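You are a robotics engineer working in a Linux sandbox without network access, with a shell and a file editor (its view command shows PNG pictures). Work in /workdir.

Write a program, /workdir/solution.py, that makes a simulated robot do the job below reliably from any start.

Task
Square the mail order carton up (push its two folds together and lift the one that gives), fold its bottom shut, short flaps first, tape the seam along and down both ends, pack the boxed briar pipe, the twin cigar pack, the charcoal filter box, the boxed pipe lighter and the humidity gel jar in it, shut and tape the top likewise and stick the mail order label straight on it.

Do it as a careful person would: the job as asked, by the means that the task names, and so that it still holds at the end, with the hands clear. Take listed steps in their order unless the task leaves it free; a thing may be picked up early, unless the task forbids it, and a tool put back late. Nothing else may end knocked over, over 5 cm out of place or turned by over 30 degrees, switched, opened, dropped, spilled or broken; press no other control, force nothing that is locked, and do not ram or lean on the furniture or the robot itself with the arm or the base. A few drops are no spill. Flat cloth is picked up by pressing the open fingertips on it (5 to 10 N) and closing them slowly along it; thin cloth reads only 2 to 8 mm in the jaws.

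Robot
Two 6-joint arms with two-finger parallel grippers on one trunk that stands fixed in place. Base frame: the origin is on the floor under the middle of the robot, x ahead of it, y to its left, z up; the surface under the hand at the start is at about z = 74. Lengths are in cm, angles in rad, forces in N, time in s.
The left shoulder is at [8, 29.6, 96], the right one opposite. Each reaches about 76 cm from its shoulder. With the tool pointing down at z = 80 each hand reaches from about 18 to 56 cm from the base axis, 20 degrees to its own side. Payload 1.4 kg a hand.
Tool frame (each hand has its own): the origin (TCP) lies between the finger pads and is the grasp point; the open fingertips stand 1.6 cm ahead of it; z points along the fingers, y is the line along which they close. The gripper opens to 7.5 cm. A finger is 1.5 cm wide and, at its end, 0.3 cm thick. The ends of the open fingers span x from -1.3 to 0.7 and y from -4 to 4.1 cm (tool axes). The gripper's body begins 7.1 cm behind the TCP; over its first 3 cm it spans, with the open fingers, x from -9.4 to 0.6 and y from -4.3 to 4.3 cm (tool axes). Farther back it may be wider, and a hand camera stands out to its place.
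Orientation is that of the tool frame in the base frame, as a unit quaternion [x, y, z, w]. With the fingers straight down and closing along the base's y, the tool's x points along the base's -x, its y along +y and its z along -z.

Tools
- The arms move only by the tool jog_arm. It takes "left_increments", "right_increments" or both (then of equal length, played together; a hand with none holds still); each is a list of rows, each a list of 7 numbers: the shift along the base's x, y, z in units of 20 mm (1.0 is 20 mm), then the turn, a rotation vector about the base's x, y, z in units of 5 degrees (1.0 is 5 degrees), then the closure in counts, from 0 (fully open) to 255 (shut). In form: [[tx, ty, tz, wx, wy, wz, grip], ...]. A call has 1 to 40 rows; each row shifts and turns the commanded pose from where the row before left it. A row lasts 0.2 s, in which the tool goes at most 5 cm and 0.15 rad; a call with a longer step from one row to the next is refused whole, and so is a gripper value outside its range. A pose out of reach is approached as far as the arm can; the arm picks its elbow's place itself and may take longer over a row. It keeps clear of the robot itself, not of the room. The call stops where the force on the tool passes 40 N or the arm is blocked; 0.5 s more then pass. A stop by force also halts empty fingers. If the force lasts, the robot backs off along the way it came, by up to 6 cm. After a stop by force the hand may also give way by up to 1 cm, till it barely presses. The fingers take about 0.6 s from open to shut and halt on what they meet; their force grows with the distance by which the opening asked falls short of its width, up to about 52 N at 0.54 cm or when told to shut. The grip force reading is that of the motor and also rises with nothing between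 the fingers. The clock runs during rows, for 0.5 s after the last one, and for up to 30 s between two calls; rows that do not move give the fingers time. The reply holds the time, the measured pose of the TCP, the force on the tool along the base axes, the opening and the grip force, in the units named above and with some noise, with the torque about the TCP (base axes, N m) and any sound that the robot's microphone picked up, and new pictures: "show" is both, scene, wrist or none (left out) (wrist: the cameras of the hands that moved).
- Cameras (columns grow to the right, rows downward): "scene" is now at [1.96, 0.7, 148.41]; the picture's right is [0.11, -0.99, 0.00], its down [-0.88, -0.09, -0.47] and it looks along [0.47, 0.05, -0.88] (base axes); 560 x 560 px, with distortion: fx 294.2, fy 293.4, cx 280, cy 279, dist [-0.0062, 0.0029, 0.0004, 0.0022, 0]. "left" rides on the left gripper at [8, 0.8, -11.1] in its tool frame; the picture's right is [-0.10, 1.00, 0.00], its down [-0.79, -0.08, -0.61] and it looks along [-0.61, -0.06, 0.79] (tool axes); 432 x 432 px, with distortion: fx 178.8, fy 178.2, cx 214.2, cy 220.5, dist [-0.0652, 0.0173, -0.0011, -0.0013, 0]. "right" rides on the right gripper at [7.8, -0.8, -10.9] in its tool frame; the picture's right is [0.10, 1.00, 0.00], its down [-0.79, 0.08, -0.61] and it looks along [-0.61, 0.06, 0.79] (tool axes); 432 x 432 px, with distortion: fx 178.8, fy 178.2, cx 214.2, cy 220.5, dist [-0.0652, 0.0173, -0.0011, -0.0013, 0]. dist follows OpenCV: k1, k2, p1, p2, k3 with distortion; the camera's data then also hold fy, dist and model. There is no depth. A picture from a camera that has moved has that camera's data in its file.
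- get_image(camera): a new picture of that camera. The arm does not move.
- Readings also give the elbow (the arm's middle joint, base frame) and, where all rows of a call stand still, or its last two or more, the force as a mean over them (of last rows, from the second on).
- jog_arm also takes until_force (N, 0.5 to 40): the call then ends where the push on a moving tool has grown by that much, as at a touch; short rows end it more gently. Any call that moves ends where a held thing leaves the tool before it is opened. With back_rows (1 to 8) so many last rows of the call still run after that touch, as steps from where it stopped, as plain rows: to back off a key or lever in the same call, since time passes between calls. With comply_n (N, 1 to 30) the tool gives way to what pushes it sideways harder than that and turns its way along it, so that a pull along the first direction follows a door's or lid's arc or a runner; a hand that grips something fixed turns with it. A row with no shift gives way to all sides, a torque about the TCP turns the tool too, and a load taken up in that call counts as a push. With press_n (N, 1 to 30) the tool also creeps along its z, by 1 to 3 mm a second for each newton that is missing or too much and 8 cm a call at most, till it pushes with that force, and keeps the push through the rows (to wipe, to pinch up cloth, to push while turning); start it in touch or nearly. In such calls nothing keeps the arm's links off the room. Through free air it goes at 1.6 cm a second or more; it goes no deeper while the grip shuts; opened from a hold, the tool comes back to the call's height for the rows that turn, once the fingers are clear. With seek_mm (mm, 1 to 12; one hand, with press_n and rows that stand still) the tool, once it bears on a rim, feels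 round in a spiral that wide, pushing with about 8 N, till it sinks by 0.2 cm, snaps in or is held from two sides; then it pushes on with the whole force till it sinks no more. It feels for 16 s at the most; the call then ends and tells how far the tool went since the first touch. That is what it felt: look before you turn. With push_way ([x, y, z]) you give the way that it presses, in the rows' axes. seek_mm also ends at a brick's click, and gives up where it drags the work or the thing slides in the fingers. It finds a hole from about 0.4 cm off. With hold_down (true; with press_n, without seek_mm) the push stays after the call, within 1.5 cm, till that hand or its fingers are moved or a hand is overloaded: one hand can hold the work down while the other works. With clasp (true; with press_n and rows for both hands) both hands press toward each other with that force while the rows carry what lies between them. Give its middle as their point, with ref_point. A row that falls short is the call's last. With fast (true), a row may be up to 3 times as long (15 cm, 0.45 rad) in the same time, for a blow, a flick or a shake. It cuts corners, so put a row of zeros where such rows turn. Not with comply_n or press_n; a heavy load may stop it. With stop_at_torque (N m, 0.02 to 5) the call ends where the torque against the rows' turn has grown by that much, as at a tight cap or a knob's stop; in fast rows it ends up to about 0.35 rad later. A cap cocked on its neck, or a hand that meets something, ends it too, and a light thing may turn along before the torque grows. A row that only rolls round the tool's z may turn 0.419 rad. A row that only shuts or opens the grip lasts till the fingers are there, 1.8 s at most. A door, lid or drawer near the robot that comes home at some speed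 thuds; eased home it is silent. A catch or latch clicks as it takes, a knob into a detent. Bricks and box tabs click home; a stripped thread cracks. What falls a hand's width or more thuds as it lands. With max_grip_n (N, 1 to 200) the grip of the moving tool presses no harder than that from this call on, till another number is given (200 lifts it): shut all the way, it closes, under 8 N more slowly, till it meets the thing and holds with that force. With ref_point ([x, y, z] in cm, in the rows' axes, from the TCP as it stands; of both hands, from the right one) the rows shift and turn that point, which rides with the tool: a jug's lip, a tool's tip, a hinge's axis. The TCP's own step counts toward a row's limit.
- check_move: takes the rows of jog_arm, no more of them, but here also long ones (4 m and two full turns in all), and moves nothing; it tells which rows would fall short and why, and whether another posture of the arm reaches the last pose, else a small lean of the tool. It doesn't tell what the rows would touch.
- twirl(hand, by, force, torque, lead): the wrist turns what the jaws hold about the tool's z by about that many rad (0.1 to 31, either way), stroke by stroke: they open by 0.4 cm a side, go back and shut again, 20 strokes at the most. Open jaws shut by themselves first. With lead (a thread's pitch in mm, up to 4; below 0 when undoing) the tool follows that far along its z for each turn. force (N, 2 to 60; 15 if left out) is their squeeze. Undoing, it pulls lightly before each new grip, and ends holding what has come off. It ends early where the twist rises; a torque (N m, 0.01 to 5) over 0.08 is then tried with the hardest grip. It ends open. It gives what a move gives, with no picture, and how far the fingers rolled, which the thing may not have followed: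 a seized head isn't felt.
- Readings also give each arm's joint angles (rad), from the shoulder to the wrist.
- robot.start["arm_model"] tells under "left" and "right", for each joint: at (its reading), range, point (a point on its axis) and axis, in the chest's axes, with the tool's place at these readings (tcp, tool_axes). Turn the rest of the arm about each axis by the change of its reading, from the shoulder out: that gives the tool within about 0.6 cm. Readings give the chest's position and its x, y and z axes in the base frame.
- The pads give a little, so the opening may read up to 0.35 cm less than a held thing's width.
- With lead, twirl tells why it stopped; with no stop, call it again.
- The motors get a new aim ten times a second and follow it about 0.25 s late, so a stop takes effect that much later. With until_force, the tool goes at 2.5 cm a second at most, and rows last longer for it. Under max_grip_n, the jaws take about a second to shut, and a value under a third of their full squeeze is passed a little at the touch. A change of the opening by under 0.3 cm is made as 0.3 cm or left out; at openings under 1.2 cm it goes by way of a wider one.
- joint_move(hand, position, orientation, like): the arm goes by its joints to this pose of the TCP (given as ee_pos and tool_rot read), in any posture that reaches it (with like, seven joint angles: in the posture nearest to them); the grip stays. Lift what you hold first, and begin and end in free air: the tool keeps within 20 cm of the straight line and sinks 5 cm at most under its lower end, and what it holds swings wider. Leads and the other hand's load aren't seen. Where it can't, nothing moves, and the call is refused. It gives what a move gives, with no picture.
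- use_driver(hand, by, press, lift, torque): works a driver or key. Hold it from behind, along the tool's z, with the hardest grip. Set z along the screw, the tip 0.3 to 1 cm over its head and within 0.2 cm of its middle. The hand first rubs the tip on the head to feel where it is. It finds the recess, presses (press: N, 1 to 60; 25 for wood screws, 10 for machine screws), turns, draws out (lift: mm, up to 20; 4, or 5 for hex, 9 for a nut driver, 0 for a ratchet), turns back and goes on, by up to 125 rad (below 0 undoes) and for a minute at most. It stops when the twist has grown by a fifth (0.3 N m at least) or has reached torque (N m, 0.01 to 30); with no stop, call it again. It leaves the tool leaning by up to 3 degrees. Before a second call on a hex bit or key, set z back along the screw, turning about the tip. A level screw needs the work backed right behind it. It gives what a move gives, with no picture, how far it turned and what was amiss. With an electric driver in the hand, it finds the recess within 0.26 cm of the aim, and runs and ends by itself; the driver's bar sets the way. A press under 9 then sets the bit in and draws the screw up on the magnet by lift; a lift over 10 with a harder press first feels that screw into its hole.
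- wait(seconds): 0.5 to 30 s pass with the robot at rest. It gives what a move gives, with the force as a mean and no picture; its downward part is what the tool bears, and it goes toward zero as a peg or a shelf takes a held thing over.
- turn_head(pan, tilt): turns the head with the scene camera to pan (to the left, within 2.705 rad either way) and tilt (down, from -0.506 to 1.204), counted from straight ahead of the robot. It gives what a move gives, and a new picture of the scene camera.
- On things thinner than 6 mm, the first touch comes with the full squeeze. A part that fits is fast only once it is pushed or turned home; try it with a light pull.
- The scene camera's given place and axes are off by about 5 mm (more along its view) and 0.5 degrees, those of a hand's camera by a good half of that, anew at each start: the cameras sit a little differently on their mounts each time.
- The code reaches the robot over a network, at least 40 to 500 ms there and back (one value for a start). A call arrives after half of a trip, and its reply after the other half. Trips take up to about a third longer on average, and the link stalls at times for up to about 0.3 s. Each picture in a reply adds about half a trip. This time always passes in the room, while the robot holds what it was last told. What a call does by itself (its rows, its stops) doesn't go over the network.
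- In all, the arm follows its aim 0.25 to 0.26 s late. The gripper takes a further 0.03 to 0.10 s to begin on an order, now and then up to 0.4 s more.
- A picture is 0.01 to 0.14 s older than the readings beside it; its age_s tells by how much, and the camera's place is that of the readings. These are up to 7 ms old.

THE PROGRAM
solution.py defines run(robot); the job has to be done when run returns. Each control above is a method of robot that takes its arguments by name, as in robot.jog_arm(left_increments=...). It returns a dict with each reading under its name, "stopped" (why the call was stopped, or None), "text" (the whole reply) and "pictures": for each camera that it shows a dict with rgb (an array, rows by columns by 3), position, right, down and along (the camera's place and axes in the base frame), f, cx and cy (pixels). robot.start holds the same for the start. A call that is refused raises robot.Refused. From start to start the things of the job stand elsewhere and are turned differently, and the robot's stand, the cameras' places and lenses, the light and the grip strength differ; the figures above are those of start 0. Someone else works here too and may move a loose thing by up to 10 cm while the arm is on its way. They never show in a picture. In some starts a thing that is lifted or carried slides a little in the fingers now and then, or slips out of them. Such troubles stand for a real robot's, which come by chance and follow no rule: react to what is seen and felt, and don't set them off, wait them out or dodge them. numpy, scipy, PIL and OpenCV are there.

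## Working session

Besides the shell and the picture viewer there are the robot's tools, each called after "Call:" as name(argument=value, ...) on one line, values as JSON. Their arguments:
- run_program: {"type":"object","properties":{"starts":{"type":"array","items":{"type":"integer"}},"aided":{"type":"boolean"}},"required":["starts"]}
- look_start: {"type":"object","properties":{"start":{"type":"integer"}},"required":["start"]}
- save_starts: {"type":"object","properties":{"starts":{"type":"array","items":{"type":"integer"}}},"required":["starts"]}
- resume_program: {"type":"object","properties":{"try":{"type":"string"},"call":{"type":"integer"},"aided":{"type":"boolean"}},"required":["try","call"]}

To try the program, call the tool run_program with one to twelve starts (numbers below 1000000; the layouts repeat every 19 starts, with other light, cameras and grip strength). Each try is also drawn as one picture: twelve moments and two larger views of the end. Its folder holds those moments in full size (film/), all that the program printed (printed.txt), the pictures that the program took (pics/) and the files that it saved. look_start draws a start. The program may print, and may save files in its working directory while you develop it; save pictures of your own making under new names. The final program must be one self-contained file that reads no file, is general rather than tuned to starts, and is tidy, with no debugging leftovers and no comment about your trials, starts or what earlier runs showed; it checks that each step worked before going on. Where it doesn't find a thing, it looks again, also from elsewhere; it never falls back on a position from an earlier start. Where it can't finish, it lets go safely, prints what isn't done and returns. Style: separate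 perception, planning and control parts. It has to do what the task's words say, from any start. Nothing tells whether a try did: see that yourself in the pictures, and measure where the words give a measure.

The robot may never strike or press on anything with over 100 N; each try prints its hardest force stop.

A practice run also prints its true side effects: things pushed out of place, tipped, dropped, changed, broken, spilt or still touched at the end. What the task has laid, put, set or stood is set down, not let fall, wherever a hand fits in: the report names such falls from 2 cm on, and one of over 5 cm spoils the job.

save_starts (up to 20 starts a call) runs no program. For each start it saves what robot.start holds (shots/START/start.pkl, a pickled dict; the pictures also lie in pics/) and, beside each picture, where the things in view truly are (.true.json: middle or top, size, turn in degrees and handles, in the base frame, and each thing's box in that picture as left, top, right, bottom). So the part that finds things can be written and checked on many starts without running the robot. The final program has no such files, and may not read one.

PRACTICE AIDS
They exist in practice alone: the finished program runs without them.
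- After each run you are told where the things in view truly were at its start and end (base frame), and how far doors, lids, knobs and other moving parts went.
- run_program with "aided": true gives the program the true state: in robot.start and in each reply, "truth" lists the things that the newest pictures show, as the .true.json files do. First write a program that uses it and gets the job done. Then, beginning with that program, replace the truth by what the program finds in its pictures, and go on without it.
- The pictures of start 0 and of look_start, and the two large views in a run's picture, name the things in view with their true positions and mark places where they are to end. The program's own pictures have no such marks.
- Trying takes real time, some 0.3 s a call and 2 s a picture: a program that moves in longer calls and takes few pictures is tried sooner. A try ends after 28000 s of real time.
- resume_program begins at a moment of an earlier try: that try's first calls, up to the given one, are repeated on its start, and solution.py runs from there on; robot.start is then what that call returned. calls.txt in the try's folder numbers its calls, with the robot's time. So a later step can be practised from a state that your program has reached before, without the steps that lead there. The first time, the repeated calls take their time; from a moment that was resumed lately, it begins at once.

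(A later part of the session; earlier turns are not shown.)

```bash
cd /workdir && cat src/45_gestures.py; cat ed.py; cat mk.sh
```

```text
# ======================================================================================
# Planning: gestures
# ======================================================================================

PINCH_DEPTH, PINCH_ASIDE, PINCH_UPRIGHT = 1.3, -3.0, 92
PINCH_STYLES = {"dip": (20, 28, 35, 40), "skew": (-35, -45, -25, -55, -63), "last_dip": (PINCH_UPRIGHT, 88, 84)}
ROLLER = np.array([14.15, -5.1, 2.9])
# Where the heavy gun sags in the fingers, its roller goes so many times as far as its roll.
SAG_LEVER = 2.1
GUN_CENTRE, GUN_WEIGHT = np.array([2.7, 0.2, 2.9]), 4.0
SLOTS = {PIPE: (-2.9, -4.2, 90, 0.7), CIGARS: (3.3, -4.0, 90, 0.7), FILTERS: (3.2, -4.5, 90, 3.3),
         LIGHTER: (-2.9, -8.1, 90, 4.5), JAR: (-2.9, -1.5, 90, 4.5)}
LABEL_SPOT = (3.7, 0.0, -90, 0.3)


def on_flap(inward, half, bend, radius):
    """A point on a flap whose hinge lies `half` from the rim's middle, and the way to push it."""
    return (radius * (sind(bend) * inward + cosd(bend) * Z) - half * inward), cosd(bend) * inward - sind(bend) * Z


@functools.lru_cache(maxsize=None)
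def drag(hand, flat):
    """Shut fingertips press on the flat carton, or on the top of the shut one, which then slides with them."""
    def build(ahead, aside, tilt, yaw):
        point = np.array([ahead, SIDE[hand] * aside - flat * WIDTH / 2, 0.8 if flat else 0.4])
        aim = Aim(point, rot_x(-10 * SIDE[hand]) @ rot_z(yaw) @ rot_y(-tilt) @ DOWN)
        return {"enter": [aim.moved(4 * Z), aim.moved(0.7 * Z)], "press": [aim.but(force=-8 * Z)]}

    if flat:
        spots = {"ahead": (0, 8, -8), "aside": (15, 18, 11 if hand == LEFT else 4)}
    else:
        spots = {"ahead": (5, -5, 0), "aside": (9, 7.5, 6)}
    gesture = Gesture(hand, build, **spots, tilt=(0, 20), yaw=(0, -40, 40, -80, 80))
    levers = np.array([np.hypot(style["ahead"], style["aside"]) for style in gesture.styles])
    return gesture.only(costs=gesture.costs + (not flat) * (levers.max() - levers) / 10)


@functools.lru_cache(maxsize=None)
def push_fold(hand, first=0):
    """Shut fingertips on the creases of the lying carton's folds. The right fold is the one that gives and rises.

    `first` is the angle that the walls have to begin with.
    """
    side = SIDE[hand]

    def build(lean, flip, tilt, along):
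        stop = np.array([0, LENGTH / 2 + 0.2, 0.25 + 0.6 * abs(sind(lean))])
        upright = rot_y(-lean) @ DOWN @ rot_z(flip)

        def aim(angle, push=0.0):
            fold = rot_x(-angle) @ (0, -WIDTH - 0.25, -0.3) + (along, -LENGTH / 2, np.interp(angle, (12, 30), (0.8, -0.7)))
            if hand == LEFT:
                return Aim(stop, rot_x(-tilt) @ upright, force=push * unit(fold - stop) * Y - (3 + push / 8) * Z)
            axes = rot_x(np.interp(angle, (15, 40, 85, 120), (tilt, 12, 12, 32))) @ upright
            return Aim(fold, axes, force=np.interp(angle, (0, 8, 30, 50), (-1, 1, 1, 0)) * Z - push * unit(fold - stop))

        start, end = aim(first).relaxed(), aim(66).relaxed()
        return {"enter": [start.moved(side * 1.5 * Y + 5 * Z), start.moved(side * 0.8 * Y + Z)],
                "land": [aim(first).moved(side * gap * Y) for gap in (0.6, -0.7)] + [aim(first, 4), aim(first, 11)],
                "brace": [aim(8, 11).but(force=aim(8, 11).force * (1, 1, hand == RIGHT))],
                "push": [aim(10, push) for push in (20, 26, 31, 34, 34)],
                "crack": [aim(15, 14), aim(22, 11), aim(30, 8), aim(40, 6)],
                "open": [aim(60, 5), aim(80, 4.5), aim(95, 4), aim(108, 3.5)],
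                "leave": [aim(90, 1), aim(78).relaxed(), end, end.moved(side * 2 * Y + 0.7 * Z),
                          end.moved((0, 4, 4) if hand == LEFT else (0, -8, 0.7))]}

    choices = {"tilt": (45, 38), "along": (0,)} if hand == LEFT else {"tilt": (35, 25, 45), "along": (0, 2, -2.5)}
    gesture = Gesture(hand, build, lean=(0, 15, -15, 30, -30, 42), flip=(0, 180), **choices)
    return gesture.only(costs=gesture.costs + [abs(style["lean"]) / 100 + abs(style["along"]) / 20 for style in gesture.styles])


def pinch_axes(dip, skew):
    return rot_y(dip) @ frame(X, -Y) @ rot_y(skew)


def lift_flap(back, height):
    """Pinches the upper flap of the lying carton and swings it up about the edge that lies `back` from the middle."""
    edge = np.array([back, PINCH_ASIDE, 0])
    from_edge = np.array([PINCH_DEPTH - FLAP - WALL / 2 - back, 0, height])

    def build(dip, skew, last_dip):
        def aim(angle, opening=SHUT, lift=0.0):
            point = edge + rot_y(angle) @ (from_edge + 0.8 * (angle <= dip) * X) + lift * Z
            return Aim(point, pinch_axes(np.interp(angle, (dip, 90), (dip, last_dip)), skew), opening, ref=ZERO)

        mouth = aim(0, WIDE, 0.02 * dip)
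        loose = max(1.3, 0.3 + 2.6 * np.tan(np.radians(dip - 6)))
        on_edge = Aim(edge, aim(90).axes, ref=-(rot_y(90) @ from_edge) @ pinch_axes(PINCH_UPRIGHT, skew))
        return {"enter": [mouth.moved(rot_y(dip) @ (-6, 0, 0)), mouth], "hook": [aim(4, loose)],
                "raise": [aim(dip - 14, loose), aim(dip - 8), aim(dip)],
                "swing": [aim(angle, lift=4.5) for angle in np.linspace(dip, 90, 7)], "set": [on_edge.moved(2 * Z - X), on_edge, aim(90)]}

    return Gesture(RIGHT, build, **PINCH_STYLES).only("enter", "raise")


@functools.lru_cache(maxsize=None)
def hold_far_flap():
    """Where lift_flap ends, in the frame of the standing carton's rim."""
    def build(dip, skew, last_dip):
        hold = Aim(np.array([WIDTH / 2 + 0.2, PINCH_ASIDE, FLAP - PINCH_DEPTH]), pinch_axes(last_dip, skew), ref=ZERO)
        rest = hold.but(axes=pinch_axes(83, skew)).moved(-0.8 * X)
        above = rest.but(opening=4.0).moved((0, -2, 5))
        return {"enter": [above, hold.but(opening=4.0)], "hold": [hold], "rest": [rest], "leave": [above]}

    gesture = Gesture(RIGHT, build, **PINCH_STYLES)
    return gesture.only("hold", costs=gesture.costs + [(PINCH_UPRIGHT - style["last_dip"]) / 25 for style in gesture.styles])


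def fold_short_flap(hand, deepest, shear=90):
    """Folds a short flap far in, as it springs half of the way back.

    Open fingers square the walls until the flap is between them; near the held wall they shear them least.
    """
    inward, squaring = -SIDE[hand] * Y, hand == LEFT
    aside = WIDTH * np.array([(1 - sind(shear)) / 4, 0.5 * cosd(shear), 0])

    def build(lean, twist):
        def aim(bend, push=0.0, radius=7.1, opening=SHUT):
            tilt, early = np.interp(bend, (80, 135), (40, 18)), squaring * np.interp(bend, (50, 100), (1, 0))
            point, way = on_flap(inward, LENGTH / 2 + 0.2, bend, radius)
            axes = rot_z(twist - 3 * early) @ rot_y(lean * (early - 1)) @ frame(sind(tilt) * inward - cosd(tilt) * Z, -inward)
            return Aim(point + 3.5 * early * X - 0.4 * Z - 0.5 * way, axes, opening * squaring, push * way, TIP - 0.5 * X)

        return {"enter": [aim(-20, 0, radius, WIDE).moved(aside) for radius in (12, 7.2)],
                "fold": [aim(bend, 4.0 if bend else 3.0, opening=WIDE * (bend < 45))
                         for bend in (0, 20, 38, 58, 80, (80 + deepest) / 2, deepest)],
                "leave": [aim(deepest - 25, 1), aim(70), aim(30, 0, 11)]}

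    return Gesture(hand, build, lean=(8, 16, 24), twist=(0,) if squaring else (0, -15, -30, 15))


@functools.lru_cache(maxsize=None)
def pinch_near_flap(first=0):
    """Holds the near long flap by its left end, with the fingers' backs out of the far flap's way.

    The fold's moment comes with a push that keeps the carton down.
    """
    def build(skew):
        def aim(bend, opening=SHUT, out=0.0, down=0.0):
            point = on_flap(X, WIDTH / 2 + 0.15, bend, 6.3 + 0.6 * out)[0] + (LENGTH / 2 - 1.3 + out) * Y
            axes = rot_y(bend) @ frame(-Z, Y) @ rot_y(skew)
            return Aim(point, axes, opening, -down * Z, ZERO, -down * point[0] / 100 * Y)

        return {"enter": [aim(first, 5.7, 4.5), aim(first, 5.7)], "half": [aim(max(first, bend), down=5) for bend in (20, 40, 55)],
                "fold": [aim(72, down=5), aim(55, down=3)], "rest": [aim(41)], "leave": [aim(41, 3.1, 4)]}

    return Gesture(LEFT, build, skew=(-76, -82, -70))


@functools.lru_cache(maxsize=None)
def bridge_short_flaps():
    """The fingertips hold the left short flap down and the hand's camera the right one."""
    def build(slew):
        def aim(height, push=0.0):
            axes = rot_z(slew) @ frame(sind(56) * Y - cosd(56) * Z, -Z)
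            tip = Aim(np.array([5.3 + 0.09 * slew, 7.4, height]), axes, ref=TIP + 0.6 * X)
            return tip.about(np.array([5.2, 0, -4.5])).but(force=-push * Z)

        return {"enter": [aim(12), aim(6)], "press": [aim(2, 6), aim(0, 9)], "leave": [aim(4), aim(12)]}

    return Gesture(RIGHT, build, slew=(-10, -4))


@functools.lru_cache(maxsize=None)
def draw_far_flap():
    """The outer face of the shut fingers draws the far long flap toward the robot."""
    def build(skew, along):
        def aim(bend, push, tilt, depth, gap=0.0):
            way = rot_y(-max(tilt + 10, bend - 12)) @ -X
            point = on_flap(-X, WIDTH / 2 + 0.15, bend, FLAP)[0] + along * Y - gap * way
            return Aim(point, pinch_axes(90 - tilt, skew), SHUT, push * way, TIP + (-0.3, 0.3 + 0.27 * depth, -depth))

        start = aim(-5, 0, 35, 3, gap=2)
        return {"enter": [start.moved(4 * Z), start],
                "fold": [aim(10, 7, 35, 2.6), aim(28, 9, 35, 2), *(aim(bend, 9, 30, 1.4) for bend in (45, 60, 73, 86))],
                "leave": [aim(60, 2, 30, 1.4), aim(40, 0, 30, 1.5, gap=2.5)]}

    return Gesture(RIGHT, build, skew=(0, -15, -30), along=(-2.5, -5, -7.5))


def pressing_axes(tilt, lean, slew):
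    return rot_z(slew) @ rot_x(-lean) @ frame(-sind(tilt) * X - cosd(tilt) * Z, Z)


@functools.lru_cache(maxsize=None)
def press_long_flaps():
    """The fingers' slanted backs hold both long flaps shut.

    They slide along the seam as they sink, so that the flaps' edges do not catch on them.
    """
    def build(lean, slew):
        def aim(ahead, left, height, push=0.0):
            axes = pressing_axes(np.interp(height, (2, 5), (31, 40)), lean, slew)
            return Aim(np.array([ahead, left, height]), axes, SHUT, -push * Z, np.array([-1.9, 0, 0.5]))

        return {"enter": [aim(-3.6, 2, 11.5), aim(-3.6, 2, 8)],
                "press": [aim(-3.8, 4, 5.3, 6), aim(-4, 5.7, 3.2, 13), aim(-3.3, 6.5, 1, 18), aim(-2.6, 6.5, 0.5, 20)],
                "leave": [aim(-2.6, 6.5, 0.7), aim(-1, 6.5, 3.5)]}

    return Gesture(LEFT, build, lean=(20, 12, 28), slew=(0, -10, 10))


@functools.lru_cache(maxsize=None)
def steady_carton():
    """Shut fingertips press the closed carton onto the table, so that it stands the tape gun's push."""
    def build(lean, slew, tilt, left):
        aim = Aim(np.array([np.interp(left, (0.5, 4), (3.5, 6.3)), left, 0.6]), pressing_axes(tilt, lean, slew))
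        aside = aim.but(point=np.array([7, left, 3.6]))
        return {"enter": [aside], "press": [aim.moved(1.5 * Z), aim, aim.but(force=-20 * Z)], "leave": [aim, aside]}

    return Gesture(LEFT, build, lean=(10, 20, 0, 30), slew=(0, 15, 30), tilt=(34, 25, 42), left=(0.5, -2, 6))


def gun_grip(dip=10, flip=180):
    """The fingers round the handle of the gun that lies on its side, in the gun's frame."""
    return Aim(np.array([-6.0, -1.65, 2.3]), rot_y(-dip) @ DOWN @ rot_z(flip), ref=ZERO)


@functools.lru_cache(maxsize=None)
def take_gun(for_taping):
    def build(dip):
        grip = gun_grip(dip, 180 * for_taping).but(opening=6.5)
        return {"enter": [grip.moved(7 * Z), grip]}

    return Gesture(RIGHT, build, dip=(10,) if for_taping else (30, 20, 40, 8, -8))


@functools.lru_cache(maxsize=None)
def run_tape():
    """The gun's roller goes up the right wall, along the seam and down the left wall, where a tilt cuts.

    On the left wall the push twists the soft wrist, which a slight turn makes up for.
    """
    grip = gun_grip()

    def build(aside):
        def aim(left, height, pitch, inward=0.0, down=0.0):
            gun = rot_z(np.interp(left, (9, 13), (0, -4))) @ rot_x(pitch) @ np.c_[-Y, Z, -X]
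            return Aim(np.array([aside, left, height]), gun @ grip.axes, SHUT, inward * Y - down * Z, (ROLLER - grip.tcp) @ grip.axes)

        wall, top, low = LENGTH / 2 + BOARD + 1.15, 1.4, -6.3
        snug = wall - 0.7
        return {"enter": [aim(-wall - 2.5, -1, 90), aim(-wall - 1.8, low, 90)],
                "first wall": [aim(-wall, low, 90), aim(-wall, low, 90, 7), aim(-wall, -3, 90, 7, -1), aim(-wall, -1, 90, 6, -1)],
                "first edge": [aim(-wall, -0.6, 90, 1, -1), aim(-wall - 0.2, top + 1.2, 90)],
                "landing": [aim(-11.6, top + 1.2, 90), aim(-11.4, top, 90, 0.5, 8)],
                "first half": [aim(-3, top, 80, 1, 9)],
                "second half": [aim(2, top, 70, 1, 9), aim(9.5, top, 44, 1, 9)],
                "second edge": [aim(9.5, top, 44, 1, 9), aim(11.7, top, 40, 0.7, 9), aim(11.9, top, 38, 0, 1),
                                aim(wall + 0.8, top, 38), aim(wall + 0.8, -2.2, 38), aim(snug, -2.2, 38)],
                "second wall": [aim(snug, -2.2, 38, -6), aim(snug, -3, 38, -7, 1), aim(snug, low, 44, -7, 1)],
                "cut": [aim(snug, low, 50, -6), aim(wall, low, 60, -5)],
                "leave": [aim(wall, low, 55), aim(wall + 3, low + 2, 52)]}

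    handle, _, head = SHAPES[GUN].bounds
    points = (np.vstack([filled([handle, head], 6.0), cylinder(3.6, 0.9, 5.4, (0, 5.8))[::2]]) - grip.tcp) @ grip.axes
    return Gesture(RIGHT, build, np.c_[points, np.zeros(len(points))], aside=(0.35, 0.7, 0.0))


@functools.lru_cache(maxsize=None)
def tongs(hand):
    """A fingertip on each end wall lifts the carton off its middle, so that it swings onto its side."""
    side = SIDE[hand]

    def build(lean, flip, twist, tilt):
        def aim(ahead, height, push=0.0, gap=0.0):
            point = np.array([ahead, side * (LENGTH / 2 + BOARD + 0.25 + gap), height])
            axes = rot_x(-side * tilt) @ rot_y(-lean) @ DOWN @ rot_z(flip + twist)
            return Aim(point, axes, SHUT, push * (0.06 * Z - side * Y))

        return {"enter": [aim(-5.5, 21, gap=3), aim(-5.5, 14, gap=2)],
                "lift": [aim(-5.5, 14), aim(-5.5, 14, 10), aim(-5.5, 21.5, 10)],
                "lower": [aim(-6.5, 21.5, 10), aim(-6.5, 18, 10), aim(-3, 17, 10), aim(0.4, 14.6, 10)],
                "leave": [aim(0.4, 14.4), aim(0.4, 14.6, gap=2), aim(0.4, 20, gap=4)]}

    return Gesture(hand, build, lean=(0, 15, 30, -15, 45, 60), flip=(0, 180), twist=(0, 18, -18), tilt=(27, 20))


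@functools.lru_cache(maxsize=None)
def grasp(hand, name, level=True):
    """Takes a good across its width. Unless `level`, the jaws may lean, which reaches farther."""
    length, width, height = SHAPES[name].size

    def build(tilt, shift, roll, yaw):
        low = max(0.5 + 0.9 * abs(sind(tilt)) + 3.5 * abs(sind(roll)), height - 2.8)
        aim = Aim(np.array([0, 0, low]), rot_z(yaw) @ rot_x(roll) @ rot_y(tilt) @ DOWN, min(width + 2 + abs(roll) / 15, WIDE)).about(0.6 * Z)
        aim = aim.but(point=np.array([shift, 0, aim.point[2]]))
        depth = WALL + FLAP + 2 - SLOTS[name][3]
        return {"enter": [aim.moved(5.5 * Z), aim], "carry": [aim.but(opening=SHUT).moved(depth * Z)],
                "set": [aim.but(opening=width + 0.9).moved(up * Z) for up in np.linspace(depth, 0, 5)]}

    gesture = Gesture(hand, build, tilt=(0, 10, -10, 20, -20, 30, -30, 42, -42),
                      shift=[shift for shift in (0, 2, -2, 4, -4) if abs(shift) < length / 2 - 1.4],
                      roll=(0,) if level or name == JAR else (0, 10, -10, 18, -18),
                      yaw=range(0, 360, 30 if name == JAR else 180))
    return gesture.only(costs=np.array([abs(s["tilt"]) / 200 + abs(s["shift"]) / 25 + abs(s["roll"]) / 40 for s in gesture.styles]))


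@functools.lru_cache(maxsize=None)
def look_down():
    """Holds the left hand's camera over a place at the height of the carton's rim."""
    def build(tilt, yaw):
        return {"enter": [Aim(np.array([0, 0, 22.0]), rot_z(yaw) @ rot_y(-tilt) @ DOWN, WIDE, ref=np.array([8, 0.8, -11.1]))
                          .moved(-tilt / 8 * Z)]}

    return Gesture(LEFT, build, tilt=(10, 20, 0), yaw=(-45, -90, 0, -135))


def rake(hand, depth, height):
    """Shut fingers reach over a good that lies too far off, and draw it nearer."""
    def build(tilt, flip):
        axes = rot_y(-tilt) @ DOWN @ rot_z(flip)
        start = Aim(np.array([depth + 1.2 + 1.3 * np.tan(np.radians(tilt + 15)), 0, height - 1.1]), axes)
        return {"enter": [start.moved(4 * Z - 3 * X), start.moved(2 * Z), start], "draw": [start.moved(-8 * X)],
                "leave": [start.moved(5 * Z - 7 * X)]}

    return Gesture(hand, build, tilt=(25, 35, 45, 52), flip=(90, -90))


@functools.lru_cache(maxsize=None)
def carry_label():
    """Peels the label off by its free end and lays it down; told in the frame of the label's middle.

    Its glue holds on to the lower finger, so the upper finger pins it down while the jaws open.
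    """
    def build(skew, steep, flip):
        def aim(ahead, height, dip, opening=SHUT):
            return Aim(np.array([ahead - 3.6, 0, height]), rot_y(dip) @ rot_z(skew) @ frame(X, -cosd(flip) * Y), opening)

        def pin(ahead, opening, push=8.0, height=0.3):
            return aim(ahead, height, 93, opening).but(ref=TIP - cosd(flip) * opening / 2 * Y, force=-push * Z)

        mouth = aim(0, 0.2, steep, 7.4 * sind(steep))
        return {"enter": [mouth.moved(rot_y(steep) @ (-4.6, 0, 0)), mouth],
                "close": [mouth.but(opening=opening) for opening in np.arange(0, mouth.opening, 0.4)[::-1]],
                "peel": [aim(ahead, height, steep + 5) for ahead, height in ((0.7, 2.3), (1.8, 4.3), (3, 6.3), (4, 8.3), (5, 11.3))],
                "lay": [aim(0, 8, 25), aim(0.4, 4, 33), aim(0, 1.6, 33)],
                "pin": [aim(0.3, 1.2, 65), pin(0.6, SHUT, 0, 1.0), pin(1.8, 1.4, 0, 1.0), pin(1.8, 1.4, 2), pin(1.8, 1.4)],
                "free": [pin(3, 4), pin(4, WIDE)],
                "touch": [pin(4, WIDE, 0, 4), pin(4, WIDE, 0, -0.3), pin(4, WIDE)],
                "rub": [pin(8.8, WIDE), pin(-1.8, WIDE), pin(-1.8, WIDE, 0)], "leave": [pin(-1.8, WIDE, 0, 4)]}

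    gesture = Gesture(RIGHT, build, skew=(25, 12, 0, 38, -15), steep=(30, 38, 45), flip=(0, 180))
    return gesture.only(costs=gesture.costs + [(style["steep"] - 30) / 50 for style in gesture.styles])


def lay_label(costs=None):
    return carry_label().only("lay", "pin", "rub", costs=costs)


import glob
def sub(f,a,b):
    f=glob.glob(f'/workdir/src/{f}*')[0] if f[0].isdigit() else f
    s=open(f).read(); assert s.count(a)==1,(f,a,s.count(a)); open(f,'w').write(s.replace(a,b))
def between(f,a,b,new):
    """replaces from the start of a up to (not including) b"""
    f=glob.glob(f'/workdir/src/{f}*')[0] if f[0].isdigit() else f
    s=open(f).read(); assert s.count(a)==1,(f,a,s.count(a)); i=s.index(a); j=s.index(b,i+1) if b else len(s); open(f,'w').write(s[:i]+new+s[j:])
#!/bin/bash
printf "import sys; sys.path.insert(0,'/workdir')\nimport devrun\nrun=devrun.make($1)\n" > /workdir/solution.py
```

```bash
cd /workdir && cat src/70_skills.py; sed -n 420,480p src/80_job.py
```

```text
# ======================================================================================
# Skills: looking, travelling and carrying
# ======================================================================================

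CARTON = "carton"
HOME = {LEFT: np.array([-0.3, -0.61, 1.93, 0.89, 1.38, -0.14]), RIGHT: np.array([-0.96, -0.61, 1.93, 0.89, 1.38, -0.14])}
GAZES = [(-0.15, 1.0, {}), (-0.8, 1.1, {RIGHT: (1.5, 0.8, -0.8)}), (0.3, 0.95, {LEFT: (-0.66, 0, 0)})]
CALIBRATION_POSTURES = np.array([[-0.08, 0.28, 1.31, 1.38, 1.25, 1.16], [0.21, -0.26, 2.37, 0.56, 1.78, 0.77],
                                 [0.62, -0.07, 1.6, 1.4, 1.98, 0.37], [0.62, -0.26, 2.16, 1.09, 1.83, -1.2]])
GOODS_GRIP, GOODS_WEIGHT, CARTON_WEIGHT, HANDLE_WIDTH = 14, 0.6, 1.1, 2.2


def holds(hand, name):
    """Whether the opening fits the thing. A box may have tumbled onto its side."""
    return np.abs(hand.width - (HANDLE_WIDTH if name == GUN else SHAPES[name].size[1:])).min() < 0.9


class Worker:
    def __init__(self, robot):
        self.body, self.world = Body(robot), World()
        self.carried, self.pinched, self.guesses = {}, {}, []
        self.chosen, self.doubts = {}, collections.Counter()

    @property
    def arms(self):
        return {name: hand.arm for name, hand in self.body.hands.items()}

    def other(self, hand):
        return self.body.right if hand == LEFT else self.body.left

    def sight(self, hand):
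        return Sight(hand, self.body.picture(hand), self.body.hands[hand].readings)

    def look(self, *hands):
        """Views of the scene camera and of the given hands' cameras."""
        errors = self.world.errors
        return [corrected(self.body.picture("scene"), errors["scene"])] + [self.sight(hand).corrected(errors[hand]) for hand in hands]

    def look_from_above(self, place):
        self.travel(LEFT, look_down().way(self.choose(look_down(), place), place)["enter"][0])
        views = self.look(LEFT)
        self.park(LEFT)
        return views

    def find(self, *names):
        """Searches with the hands parked; for what is missing, again with head and arms turned, and behind the carton."""
        missing = self.world.survey(*self.look(), names)
        if not missing:
            return
        parked = [hand for hand in SIDE if self.is_parked(hand)]
        for pan, tilt, turns in GAZES[1:] + GAZES[:1]:
            self.body.turn_head(pan, tilt)
            if parked:
                self.body.swing({hand: [HOME[hand] + np.r_[turns.get(hand, ZERO), ZERO]] for hand in parked})
            missing = missing and self.world.survey(*self.look(), missing)
        for left in (10, -6):
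            if missing and self.world.carton and LEFT in parked:
                behind = replace(self.rim(), yaw=0).sub(15, left)
                missing = self.world.survey(self.look_from_above(behind)[1], missing)
        expect(not set(missing) - {LEAFLET}, "not found: " + ", ".join(missing))

    def get_ready(self):
        self.body.swing({hand: [HOME[hand]] for hand in SIDE})
        self.body.turn_head(*GAZES[0][:2])
        self.find(*SHAPES)
        scene, before, sights = self.body.picture("scene"), dict(self.world.places), []
        for posture in CALIBRATION_POSTURES:
            self.body.swing({hand: [posture] for hand in SIDE})
            sights += [self.sight(hand) for hand in SIDE]
        self.body.swing({hand: [HOME[hand]] for hand in SIDE})
        self.find(*SHAPES)
        marks = {name: before[name] for name in (FLAT, PIPE, FILTERS, LIGHTER, JAR)
                 if norm(before[name].at() - self.world.places[name].at()) < 0.6}
        errors = calibrate(scene, sights, marks) if FLAT in marks else None
        expect(errors, "the cameras could not be calibrated")
        self.world.errors, self.world.table = errors, None
        for name, hand in self.body.hands.items():
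            hand.recalibrate(calibrated_arm(name, errors[name]))
        self.find(*SHAPES)

    def see_carton(self):
        """Looks with the scene camera and, failing that, with the hands' cameras too."""
        held = [box for hand in self.body.hands.values() for box in hand.held_boxes()]
        guesses, self.guesses = self.guesses, []
        return any(self.world.follow_carton([view.without(held, 4) for view in self.look(*hands)], guesses)
                   for hands in ((), SIDE))

    def find_carton(self):
        """Parks the hands and looks. Flaps that were shut may have sprung open."""
        self.park(*SIDE)
        self.guesses += [self.world.carton.but(upper=AJAR)] * int(self.world.carton.upper[0] > 60)
        expect(self.see_carton(), "the carton is not as it was left")

    def go(self, name, goal, opening=None):
        hand = self.body.hands[name]
        route = plan_route(hand.arm, hand.wanted, goal, max(hand.width, opening or 0), hand.cargo.balls,
                           self.world.obstacles(carton=True), self.other(name).balls())
        if route is None:
            raise Trouble(f"the {name} arm finds no free way")
        self.body.swing({name: route}, opening, 0.6 if hand.cargo.weight else 1.0)

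    def travel(self, hand, aim):
        self.go(hand, self.arms[hand].reach(aim), aim.opening)

    def is_parked(self, hand):
        return np.allclose(self.body.hands[hand].wanted, HOME[hand], atol=0.15)

    def park(self, *hands):
        for hand in hands:
            if not self.is_parked(hand):
                self.go(hand, HOME[hand])
            self.body.regain(hand)

    def rate(self, gesture, place, thing=CARTON):
        handled = self.world.boards if thing == CARTON else self.world.places[thing].put(SHAPES[thing].bounds) * (thing == FEEDER)
        return gesture.rate(self.arms[gesture.hand], place, self.world.obstacles((thing,), thing != CARTON),
                            handled, self.other(gesture.hand).balls())

    def choose(self, gesture, place, thing=CARTON):
        """The best style. One that has just led into trouble counts as worse."""
        costs = self.rate(gesture, place, thing)
        if costs.min() > HOPELESS:
            raise Trouble(f"the {gesture.hand} hand cannot get at the {thing}")
        choices = [(gesture.hand, gesture.name, thing, style) for style in range(len(costs))]
        style = (costs + [0.3 * self.doubts[choice] for choice in choices]).argmin()
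        self.chosen[gesture.hand] = choices[style]
        return style

    def approach(self, thing, where, *gestures):
        """Takes the hands to the start of the gestures, looks again, and follows a thing that has been moved.

        where() gives the gestures' frame. Gives the gestures' ways.
        """
        hands = [gesture.hand for gesture in gestures]
        for _ in range(3):
            place, styles = where(), []
            for gesture in gestures:
                styles.append(self.choose(gesture, place, thing))
                self.travel(gesture.hand, gesture.way(styles[-1], place)[gesture.rated[0]][0])
            if thing == CARTON:
                self.see_carton()
            elif not self.world.confirm(self.look(*hands), thing):
                self.park(*hands)
                self.find(thing)
                continue
            if where().is_near(place, 2.5, 10):
                return [gesture.way(style, where()) for gesture, style in zip(gestures, styles)]
        raise Trouble(f"the {thing} is not where it was seen")

    def take_hold(self, name, gesture):
        """Grips a good or the gun."""
        hand = self.body.hands[gesture.hand]
        way, = self.approach(name, lambda: self.world.places[name], gesture)
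        self.body.move(**{hand.name: way["enter"]}, speed=7)
        self.body.settle(hand.name)
        expect(hand.miss[2] < 1.7, f"the fingers have landed on the {name}")
        self.body.grip(hand.name, force=HARDEST_GRIP if name == GUN else GOODS_GRIP)
        place = self.world.places.pop(name)
        expect(holds(hand, name), f"the {name} is not in the fingers")
        weight, centre = (GUN_WEIGHT, GUN_CENTRE) if name == GUN else (GOODS_WEIGHT, ZERO)
        hand.cargo = Cargo.of(place.put(SHAPES[name].bounds), hand.pose(), weight, place.at(*centre))
        self.carried[hand.name] = name, way

    def lift(self, hand):
        """Lifts what a hand has gripped, and gives the style in which it is held."""
        name, way = self.carried[hand]
        self.body.move(**{hand: way["enter"][0].but(opening=SHUT)}, speed=7)
        expect(holds(self.body.hands[hand], name), f"the {name} has left the fingers")
        return way.style

    def put(self, hand, aims):
        """Lowers what a hand carries through the aims until it bears on its rest, and lets go."""
        (name, _), hand, rest = self.carried[hand], self.body.hands[hand], aims[-1]
        expect(holds(hand, name), f"the {name} has left the fingers")
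        down = [aim.but(opening=SHUT) for aim in (*aims[:-1], rest.moved(Z))]
        self.body.move(**{hand.name: down}, speed=7)
        self.body.settle(hand.name)
        self.body.move(**{hand.name: rest.but(opening=SHUT, force=-2 * Z)}, speed=3)
        hand.cargo = Cargo()
        del self.carried[hand.name]
        self.body.move(**{hand.name: rest.but(opening=SHUT, force=-Z)}, hold=2)
        self.body.grip(hand.name, rest.opening)
        self.body.move(**{hand.name: aims[::-1]}, speed=7)

    def set_down(self, hand, spot=None):
        """Sets what a hand carries on a spot, or back where it was."""
        name, way = self.carried[hand]
        way = way.at(spot or way.place)
        self.travel(hand, way["enter"][0].but(opening=SHUT))
        self.put(hand, way["enter"])
        self.world.places[name] = way.place

    def shift(self, name, gesture, spot):
        self.take_hold(name, gesture)
        self.lift(gesture.hand)
        self.set_down(gesture.hand, spot)

    def drag_to(self, thing, where, place):
        """The hands go on by as much as friction has held them back."""
        ways = self.approach(thing, where, *side_by_side(*(drag(hand, thing == FLAT) for hand in SIDE), self.arms, (where(), place)))
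        self.body.move(*(way["enter"] + way.gliding("press", place) for way in ways), speed=5)
        self.body.move(*([hand.aim.moved(-hand.miss * (1, 1, 0)), hand.aim] + way.at(place)["enter"][::-1]
                         for hand, way in zip(self.body.hands.values(), ways)), speed=5)

    def rim(self):
        return self.world.carton.rim

    def pinch(self, gesture):
        """Takes hold of a flap of the standing carton, unless the hand has it already. Gives the gesture's way."""
        if gesture.hand not in self.pinched:
            way, = self.approach(CARTON, self.rim, gesture)
            self.body.move(**{gesture.hand: way["enter"]}, speed=6)
            expect(0.1 < self.body.grip(gesture.hand) < 1, "the flap is not in the fingers")
            self.pinched[gesture.hand] = way
        return self.pinched[gesture.hand]

    def release(self, hand):
        if hand in self.pinched:
            leave = self.pinched.pop(hand)["leave"]
            self.body.grip(hand, leave[0].opening)
            self.body.move(**{hand: leave}, speed=7)

    def let_go(self):
        """Eases all pushes, backs the hands off, puts back what they carry and parks them."""
        hands = self.body.hands
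        self.carried = {name: load for name, load in self.carried.items() if holds(hands[name], load[0])}
        empty = [name for name in hands if name not in self.carried and not self.is_parked(name)]
        for name in empty:
            hands[name].cargo = Cargo()
        moves = [self.body.relax]
        for move, names in ((self.back_off, set(empty) - set(self.pinched)), (self.release, SIDE), (self.park, empty),
                            (self.set_down, self.carried), (self.park, SIDE)):
            moves += [functools.partial(move, name) for name in sorted(names)]
        for move in moves:
            with contextlib.suppress(Trouble):
                move()

    def back_off(self, name):
        def room(aim):
            centres, radii = hand.arm.balls(hand.arm.reach(aim), hand.width)
            return min((gaps(centres, self.world.obstacles()) - radii).min(), 1.0)

        hand = self.body.hands[name]
        if hand.width > 0.1:
            self.body.grip(name, min(hand.width + 2.5, WIDE))
        ways_out = [hand.aim.backed(back).moved(up * Z) for back, up in ((5, 0), (3, 4), (0, 5))]
        self.body.move(**{name: max(ways_out, key=room)}, speed=5)

            place = self.layout.plan_labelling(peeling.rate(self.arms[RIGHT], supply, self.world.obstacles((FEEDER,))))
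            if place is None:
                break
            self.slide(place)
        way, = self.approach(FEEDER, self.label_supply, peeling.only(costs=self.rate(lay_label(), self.label_spot())))
        expect(way.place.is_near(supply, 4, 10), "the label feeder is not where it was seen")
        self.body.move(right=way["enter"], speed=5)
        self.body.settle(RIGHT)
        self.label_style = way.style
        self.body.move(right=way["close"], hold=4)
        self.body.move(right=way["peel"], speed=4)
        expect(not shows_label(self.look(RIGHT)[1], way.place), "the label is still on the feeder")

    def stick_label(self):
        """Lays the label down, unless it lies on the carton already, and rubs it on.

        The arm then hides most of the carton, so the look before counts unless the carton has been moved.
        """
        gesture, spot = carry_label().in_style(self.label_style), self.label_spot()
        if fit_label(*self.look(), spot):
            way, = self.approach(CARTON, self.label_spot, gesture.only("touch"))
            self.body.move(right=way["touch"], speed=3)
        else:
            way, = self.approach(CARTON, self.label_spot, gesture.only("lay"))
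            way = way.at(spot) if way.place.is_near(spot, 1.5, 6) else way
            self.body.move(right=way["lay"], speed=4)
            self.body.settle(RIGHT)
            for aim in way["pin"]:
                self.body.move(right=aim, speed=3, hold=1)
            self.body.move(right=way["free"], speed=0.8, hold=1)
        self.body.move(right=way["rub"] + way["leave"], speed=5)
        self.find_carton()

    def check_label(self):
        label = fit_label(*self.look(), self.label_spot())
        expect(label and label.is_near(self.label_spot(), 4, 10), "the label is not straight on the carton")

    def return_gun(self):
        self.find(GUN)
        if not self.world.places[GUN].is_near(self.gun_rest, 3, 20):
            self.shift(GUN, take_gun(False).only(costs=self.rate(take_gun(False), self.gun_rest, GUN)), self.gun_rest)
        self.park(*SIDE)


def run(robot):
    job = Job(robot)
    parts = job.steps()
    for done, steps in enumerate(parts.values()):
        try:
            for step in steps:
                job.attempt(step)
        except (Trouble, robot.Refused) as trouble:
            print(f"Stopped: {trouble}. Not done: {'; '.join(list(parts)[done:])}.")
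            return
    print("The carton is packed, taped and labelled.")
```

```bash
cd /workdir && cat src/35_world.py; cat src/40_planning.py
```

```text
# ======================================================================================
# Perception: keeping track of the carton and the other things
# ======================================================================================

@dataclass
class Carton:
    """The opened carton. It stands or lies; `upper` are the flaps that point up or to the robot."""
    place: Place
    lying: bool = False
    shear: float = 90.0
    upper: tuple = (0, 0, 0, 0)
    lower: tuple = (0, 0, 0, 0)

    @property
    def height(self):
        return WALL + (FLAP if self.lower[1] < 45 else BOARD / 2)

    @property
    def play(self):
        """How far the shear may have changed unseen: the walls stay square only once they are."""
        return 1 if self.shear > 80 else 15

    @property
    def rim(self):
        """The frame at the height of the upper hinges, in the middle of the carton once it is square."""
        return self.place.sub(WIDTH / 2 * (sind(self.shear) - 1), -WIDTH / 2 * cosd(self.shear), up=self.height)

    @property
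    def solids(self):
        if self.lying:
            return self.place.put(lying_solids(self.shear, self.upper, self.lower))
        return self.place.sub(up=self.height - WALL / 2).put(tube_solids(self.shear, self.upper, self.lower))

    def but(self, **changes):
        return replace(self, **changes)

    def under(self, place):
        """The carton that stands with its rim's frame over a place."""
        return self.but(place=place.sub(WIDTH / 2 * (1 - sind(self.shear)), WIDTH / 2 * cosd(self.shear)), lying=False)


def fit_carton(views, guess):
    """Fits place, shear and bends to the outline."""
    def carton(values):
        sway = values[8] * np.array([1, 0, -1, 0])
        return guess.but(place=Place(*values[:3]), shear=values[3], upper=tuple(values[4:8]),
                         lower=tuple(guess.lower + sway))

    bends = [0.5 if bend > 87 else 6 for bend in guess.upper]
    fit = fit_outlines(lambda values: [(view, carton(values).solids, "card") for view in views],
                       [*guess.place, guess.shear, *guess.upper, 0], [2, 2, 6, guess.play, *bends, 3], (14, 10, 7, 5, 3, 2, 2), least=85)
    return fit.support, carton(fit.values)


def overlay_carton(view, guess, table):
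    """Shifts, turns and shears the guess until its silhouette covers the most card."""
    room = view.silhouette(table.put([np.vstack([TABLE_TOP, TABLE_TOP + 25 * Z])]))
    evidence = cv2.pyrDown((2 * view.mask("card") * room - 1) * (1 - view.hidden))
    middle = guess.place.at(up=guess.height / 2)
    pixel = view.project(middle)
    reach = int(7 * view.focal[0] / norm(middle - view.position))
    trials = []
    for turned, shear in itertools.product(range(-30, 31, 6), np.arange(-(guess.play // 5), guess.play // 5 + 1) * 10):
        trial = guess.but(place=guess.place.sub(yaw=turned), shear=max(guess.shear + shear, 3))
        scores = cv2.matchTemplate(np.pad(evidence, reach), cv2.pyrDown(view.silhouette(trial.solids)), cv2.TM_CCORR)
        _, score, _, spot = cv2.minMaxLoc(scores)
        x, y, _ = view.on_level(pixel + 2 * (np.array(spot) - reach), middle[2])[0]
        trials.append((score, trial.but(place=Place(x, y, trial.place.yaw))))
    return max(trials, key=lambda trial: trial[0])[1]


class World:
    """Where the table, the carton and the other things were last seen."""

    def __init__(self):
        self.errors = {"scene": np.zeros(6), LEFT: np.zeros(15), RIGHT: np.zeros(15)}
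        self.table = None
        self.carton = None
        self.places = {}

    @property
    def boards(self):
        return self.carton.solids if self.carton else []

    def solids(self, but=()):
        solids = [solid for name, place in self.places.items() if name not in but for solid in place.put(SHAPES[name].solids)]
        return solids + self.boards

    def bounds(self, but=()):
        return [box for name, place in self.places.items() if name not in but for box in place.put(SHAPES[name].bounds)]

    @staticmethod
    def with_rest(name, place):
        """A thing, and the flat carton if the place is on that."""
        return (name, FLAT) if place and place.z > TABLE_Z else (name,)

    def fit(self, views, name, guess):
        return fit_thing(views, name, guess, self.bounds(self.with_rest(name, guess)) + self.boards)

    def obstacles(self, but=(), carton=False):
        """The loose things, the robot's trunk and whatever may stand beyond the table's edges."""
        depth, width = TABLE_SIZE / 2 + 10
        walls = [corners((depth, depth + 30), (-width, width), (-74, 100))]
        walls += [corners((10 - depth, depth), (side * width, side * (width + 30)), (-74, 100)) for side in (1, -1)]
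        return self.bounds(but) + self.table.put(walls) + TRUNK + self.boards * carton

    def room_on_table(self, points):
        return (TABLE_SIZE / 2 - np.abs(self.table.local(points)[..., :2])).min(-1)

    def survey(self, scene, names):
        """Looks for things in the scene camera's view and tells which were not found."""
        self.table = self.table or find_table(scene)
        if self.table is None:
            return list(names)
        missing = []
        for name in names:
            areas = [self.places[name], None] if name in self.places else [None]
            if name in GOODS and FLAT in self.places:
                areas += [on_flat_carton(self.places[FLAT], 0, left) for left in (2, -18)]
            for near in areas:
                place = find_thing(scene, name, self.table, self.solids(but=self.with_rest(name, near)), near)
                if place and name != LEAFLET:
                    place = self.fit([scene], name, place)
                if place:
                    self.places[name] = place
                    break
            else:
                missing.append(name)
        return missing

    def confirm(self, views, name):
        """Refines the place of a thing and tells whether it still lies there. For a good, the hand's view comes first."""
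        for some in [views] * (name not in GOODS) + [[view] for view in views[::-1]]:
            place = self.fit(some, name, self.places[name])
            if place:
                self.places[name] = place
                return True
        return False

    def follow_carton(self, views, guesses=()):
        """Refines the carton's place and shape, also from other guesses, and tells whether it was found."""
        def unobstructed(view):
            clutter = view.silhouette(self.bounds(), 1) * (1 - view.silhouette(self.carton.solids, 2))
            other = copy.copy(view)
            other.hidden = np.maximum(view.hidden, clutter * cv2.dilate(view.mask("card"), np.ones((3, 3))))
            return other

        views, guesses = [unobstructed(view) for view in views], (self.carton, *guesses)
        fits = [fit_carton(views, guess) for guess in guesses]
        if len(fits) > 1 or fits[0][0] < 0.75:
            fits += [fit_carton(views, overlay_carton(views[0], guess, self.table)) for guess in guesses]
        support, carton = max(fits, key=lambda fit: fit[0])
        if support > 0.45:
            self.carton = carton
        return support > 0.45


def roll_level(view, tcp, axes, grip):
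    """Where along its axle a hand's camera sees the roll of the gun that the hand holds by `grip`; NaN if it is not seen."""
    change = grip.axes @ axes.T
    view = view.seen_from(grip.tcp + change @ (view.position - tcp), change @ view.axes)
    fit = fit_outlines(lambda shift: [(view, [SHAPES[GUN].solids[0] + shift], "card")], ZERO, (1, 1, 1), (24, 16, 10, 6, 4, 3, 2))
    return fit.values[2] if fit.support > 0.45 else np.nan


def shows_tape(view, rim):
    """Whether the seam has a stronger colour than the flaps beside it, all along."""
    def saturation(across, along):
        points, = rim.put([corners(across, along + np.array([-0.5, 0, 0.5]), (0.3,))])
        return np.median(view.sample(view.hsv, view.project(points))[:, 1])

    return all(saturation((-1, 0, 1), along) > saturation((-6, -5, 5, 6), along) + 0.06 for along in np.linspace(-10, 10, 9))


def shows_inside(view, name, carton):
    """Whether a patch of a good's colour is seen through the carton's opening."""
    mouth = view.silhouette(carton.rim.put([corners((1 - WIDTH / 2, WIDTH / 2 - 1), (1 - LENGTH / 2, LENGTH / 2 - 1), (FLAP,))]))
    pixels = (view.mask(SHAPES[name].colour) * mouth * (1 - view.hidden)).sum()
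    return pixels * (norm(view.position - carton.place.at()) / view.focal[0]) ** 2 > 14


def shows_label(view, place):
    return view.share("white", *place.put([corners(range(-2, 6), range(-3, 4), (0,))])) > 0.4


def fit_label(view, guess):
    """The place of the label on the carton, or None."""
    fit = fit_outlines(lambda values: [(view, Place(*values, guess.z).put([LABEL]), "white")], [*guess], (2, 2, 15), (6, 4, 3, 2, 2))
    place = Place(*fit.values, guess.z)
    return place if shows_label(view, place) else None


# ======================================================================================
# Planning: routes, styles and places
# ======================================================================================

DOABLE, HOPELESS = 2.0, 12.0


def shortfall(value, wanted):
    """0 where there is as much as wanted, 1 where there is none, and growing fast below that."""
    return np.maximum(1 - value / wanted, 0) ** 2


def ball_gaps(centres, other):
    """Distance of points from the nearest of the balls, which are given as centres and radii."""
    sizes = np.ceil(2 * other[1]) / 2
    return np.min([cKDTree(other[0][sizes == size]).query(centres, distance_upper_bound=size + 12)[0] - size
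                   for size in np.unique(sizes)], 0).clip(max=12)


def plan_route(arm, start, goal, opening, cargo, obstacles, other):
    """Postures that lead from start to goal clear of everything, or None."""
    def room(joints):
        centres, radii = arm.balls(joints, opening, cargo)
        return (np.min([gaps(centres, obstacles), centres[..., 2] - TABLE_Z, ball_gaps(centres, other) - 2], 0) - radii).min(-1)

    ends = np.array([start, goal])
    end_room = room(ends)

    def free(joints):
        away = np.abs(joints[:, None] - ends).max(-1)
        return room(joints) > np.minimum((end_room + 3 * away).min(-1) - 0.4, 1.8)

    def passable(first, second):
        return free(np.linspace(first, second, int(np.abs(second - first).max() / 0.04) + 2)).all()

    if passable(start, goal):
        return [goal]
    chance = np.random.default_rng(0)
    seeds = start + np.clip(chance.uniform(-0.4, 1.4, (260, 1)), 0, 1) * (goal - start)
    seeds += chance.normal(0, (0.3, 0.3, 0.3, 0.5, 0.4, 0.5), (260, 6)) * chance.uniform(0.1, 1.3, (260, 1))
    seeds[:, 1] -= chance.uniform(0, 0.4, 260)
    tcps, axes, _, _ = arm.chain(ends)
    escapes = [arm.reach(Aim(tcp + up * Z - back * tool[:, 2], tool, ref=ZERO))
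               for tcp, tool in zip(tcps, axes) for up, back in ((4, 0), (9, 0), (0, 5), (6, 6), (14, 4))]
    nodes = np.clip(np.vstack([escapes, seeds]), arm.low + 0.03, arm.high - 0.03)
    nodes = np.vstack([ends, nodes[free(nodes)][:90]])
    lengths = cdist(nodes, nodes, "minkowski", p=2, w=(6, 6, 4, 1, 1, 0.7)) ** 1.15
    for _ in range(300):
        distances, before = dijkstra(lengths, indices=1, return_predecessors=True)
        if np.isinf(distances[0]):
            break
        path = [0]
        while path[-1] != 1:
            path.append(before[path[-1]])
        blocked = [(i, j) for i, j in zip(path, path[1:]) if not passable(nodes[i], nodes[j])]
        if not blocked:
            return list(nodes[path[1:]])
        for i, j in blocked:
            lengths[i, j] = lengths[j, i] = 0
    return None


class Way(dict):
    """A gesture's aims by part, in one style and at one place."""

    def __init__(self, parts, style, place):
        super().__init__({part: [aim.put(place) for aim in aims] for part, aims in parts.items()})
        self.parts, self.style, self.place = parts, style, place

    def at(self, place):
        return Way(self.parts, self.style, place)

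    def gliding(self, part, place):
        """The last aim of a part, as it rides with the thing to another place."""
        return [self.parts[part][-1].put(self.place.toward(place, share)) for share in np.linspace(0, 1, 5)]


class Gesture:
    """What one hand does to a thing, told in the thing's frame, in each of several styles.

    build(**style) gives the gesture's parts as {name: [aims]}. Of the values that a
    choice may take, the earlier ones are preferred.
    """

    def __init__(self, hand, build, cargo=(), **choices):
        self.hand, self.name, self.cargo = hand, build.__qualname__, cargo
        self.styles = [dict(zip(choices, values)) for values in itertools.product(*choices.values())]
        self.costs = np.array([0.03 * sum(ranks) for ranks in itertools.product(*(range(len(c)) for c in choices.values()))])
        self.ways = [build(**style) for style in self.styles]
        self.rated = list(self.ways[0])

    def only(self, *parts, costs=None):
        """The gesture as rated by some of its parts, or with other costs for its styles."""
        other = copy.copy(self)
        other.rated, other.costs = parts or self.rated, self.costs if costs is None else costs
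        return other

    def in_style(self, style):
        return self.only(costs=np.where(np.arange(len(self.ways)) == style, 0, np.inf))

    def table(self, name, styles):
        return np.array([[getattr(aim, name) for part in self.rated for aim in self.ways[k][part]] for k in styles])

    def postures(self, arm, places, styles):
        """Joint angles and the cost of reaching them, by place and style."""
        turns = rot_z(np.array([place.yaw for place in places]))[:, None, None]
        origins = np.array([(place.x, place.y, place.z) for place in places])[:, None, None]
        tcps = (turns @ self.table("tcp", styles)[..., None])[..., 0] + origins
        joints, margins = arm.posture(tcps, turns @ self.table("axes", styles))
        slack = 0.43 * (joints[..., 2] - 0.24) ** 2
        return joints, shortfall(np.minimum(margins, slack).min(-1) + 0.05, 0.22)

    def rate(self, arm, place, obstacles=(), handled=(), other=None):
        """The cost of each style. The fingers may touch the table and what is handled, which yields once pushed."""
        styles = np.flatnonzero(np.isfinite(self.costs))
        joints, reach = (values[0] for values in self.postures(arm, [place], styles))
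        best = np.argsort(reach + self.costs[styles])[:120]
        styles, joints, costs = styles[best], joints[best], np.full(len(self.ways), np.inf)
        opening, forces = self.table("opening", styles[:1]).max(), self.table("force", styles) @ rot_z(place.yaw).T
        centres, radii = arm.balls(joints, opening, self.cargo)
        points, = place.put([self.table("point", styles)])
        near = np.minimum(gaps(centres, handled), centres[..., 2] - TABLE_Z) - radii
        near[norm(centres - points[:, :, None]) < 3.5 + opening / 4] = 9
        near[np.cumsum(norm(forces), 1) > 0] = 9
        costs[styles] = (self.costs[styles] + reach[best] + shortfall(near.min((1, 2)) + 0.6, 1.6)
                         + shortfall((gaps(centres, obstacles) - radii).min((1, 2)), 2.0))
        told = arm.balls(joints + arm.strain(joints, points, forces), opening, self.cargo)[0] if forces.any() else centres
        costs[styles] += shortfall((gaps(told, TRUNK[:1]) - radii).min((1, 2)) + 0.3, 1.0)
        if other is not None:
            costs[styles] += shortfall((ball_gaps(centres, other) - radii).min((1, 2)) + 0.5, 3.0)
        return costs

    def swept(self, arm, place, style):
        """Centres and radii of the balls of all rated postures."""
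        centres, radii = arm.balls(self.postures(arm, [place], [style])[0][0, 0], SHUT, self.cargo)
        return centres.reshape(-1, 3), np.tile(radii, len(centres))

    def way(self, style, place):
        return Way(self.ways[style], style, place)


def side_by_side(left, right, arms, places):
    """A gesture of each hand, at the costs of doing both together at all of the places."""
    def partner(style):
        gesture = right
        for place in places:
            gesture = gesture.only(costs=gesture.rate(arms[RIGHT], place, other=left.swept(arms[LEFT], place, style)))
        return gesture

    for place in places:
        left = left.only(costs=left.rate(arms[LEFT], place))
    costs = np.full(len(left.costs), np.inf)
    for style in np.argsort(left.costs)[:16]:
        costs[style] = left.costs[style] + partner(style).costs.min()
    return left.only(costs=costs), partner(costs.argmin())


def spots_around(xs, ys, yaws):
    return [Place(*spot) for spot in itertools.product(xs, ys, yaws)]


def choose_place(spots, costs, demands, arms, obstacles, extra=None):
    """The spot, and its cost, at which the demanded gestures are done best.

    Each demand is a gesture and the offset of its frame from the spot; extra(spot) is a further cost.
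    """
    likely = np.flatnonzero(costs < costs.min() + 3)
    rough = costs[likely]
    for gesture, offset in demands:
        styles = np.argsort(gesture.costs)[:72]
        reach = gesture.postures(arms[gesture.hand], [spots[k].sub(*offset) for k in likely], styles)[1]
        rough = rough + (reach + gesture.costs[styles]).min(1)
    best = np.inf, likely[0]
    for rank in np.argsort(rough)[:600]:
        k, cost = likely[rank], costs[likely[rank]]
        if rough[rank] > best[0] - 0.03:
            break
        for gesture, offset in demands:
            if cost < best[0]:
                cost += gesture.rate(arms[gesture.hand], spots[k].sub(*offset), obstacles).min()
        best = min(best, (cost + (extra(spots[k]) if extra and cost < best[0] else 0), k))
    return spots[best[1]], best[0]


def footing(world, spots, boxes, obstacles, room=2.5, support=None):
    """The cost of standing something on each spot: it needs the table under it and room round it."""
    def everywhere(points):
        return points @ rot_z(np.array([spot.yaw for spot in spots])).swapaxes(1, 2) + [[(s.x, s.y, s.z)] for s in spots]

    points = filled(boxes, 4.0)
    feet = np.vstack(boxes) if support is None else support
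    return (3 * shortfall(world.room_on_table(everywhere(feet)).min(1) + 1, 3.0)
            + 3 * shortfall(gaps(everywhere(points), obstacles).min(1), room))
```

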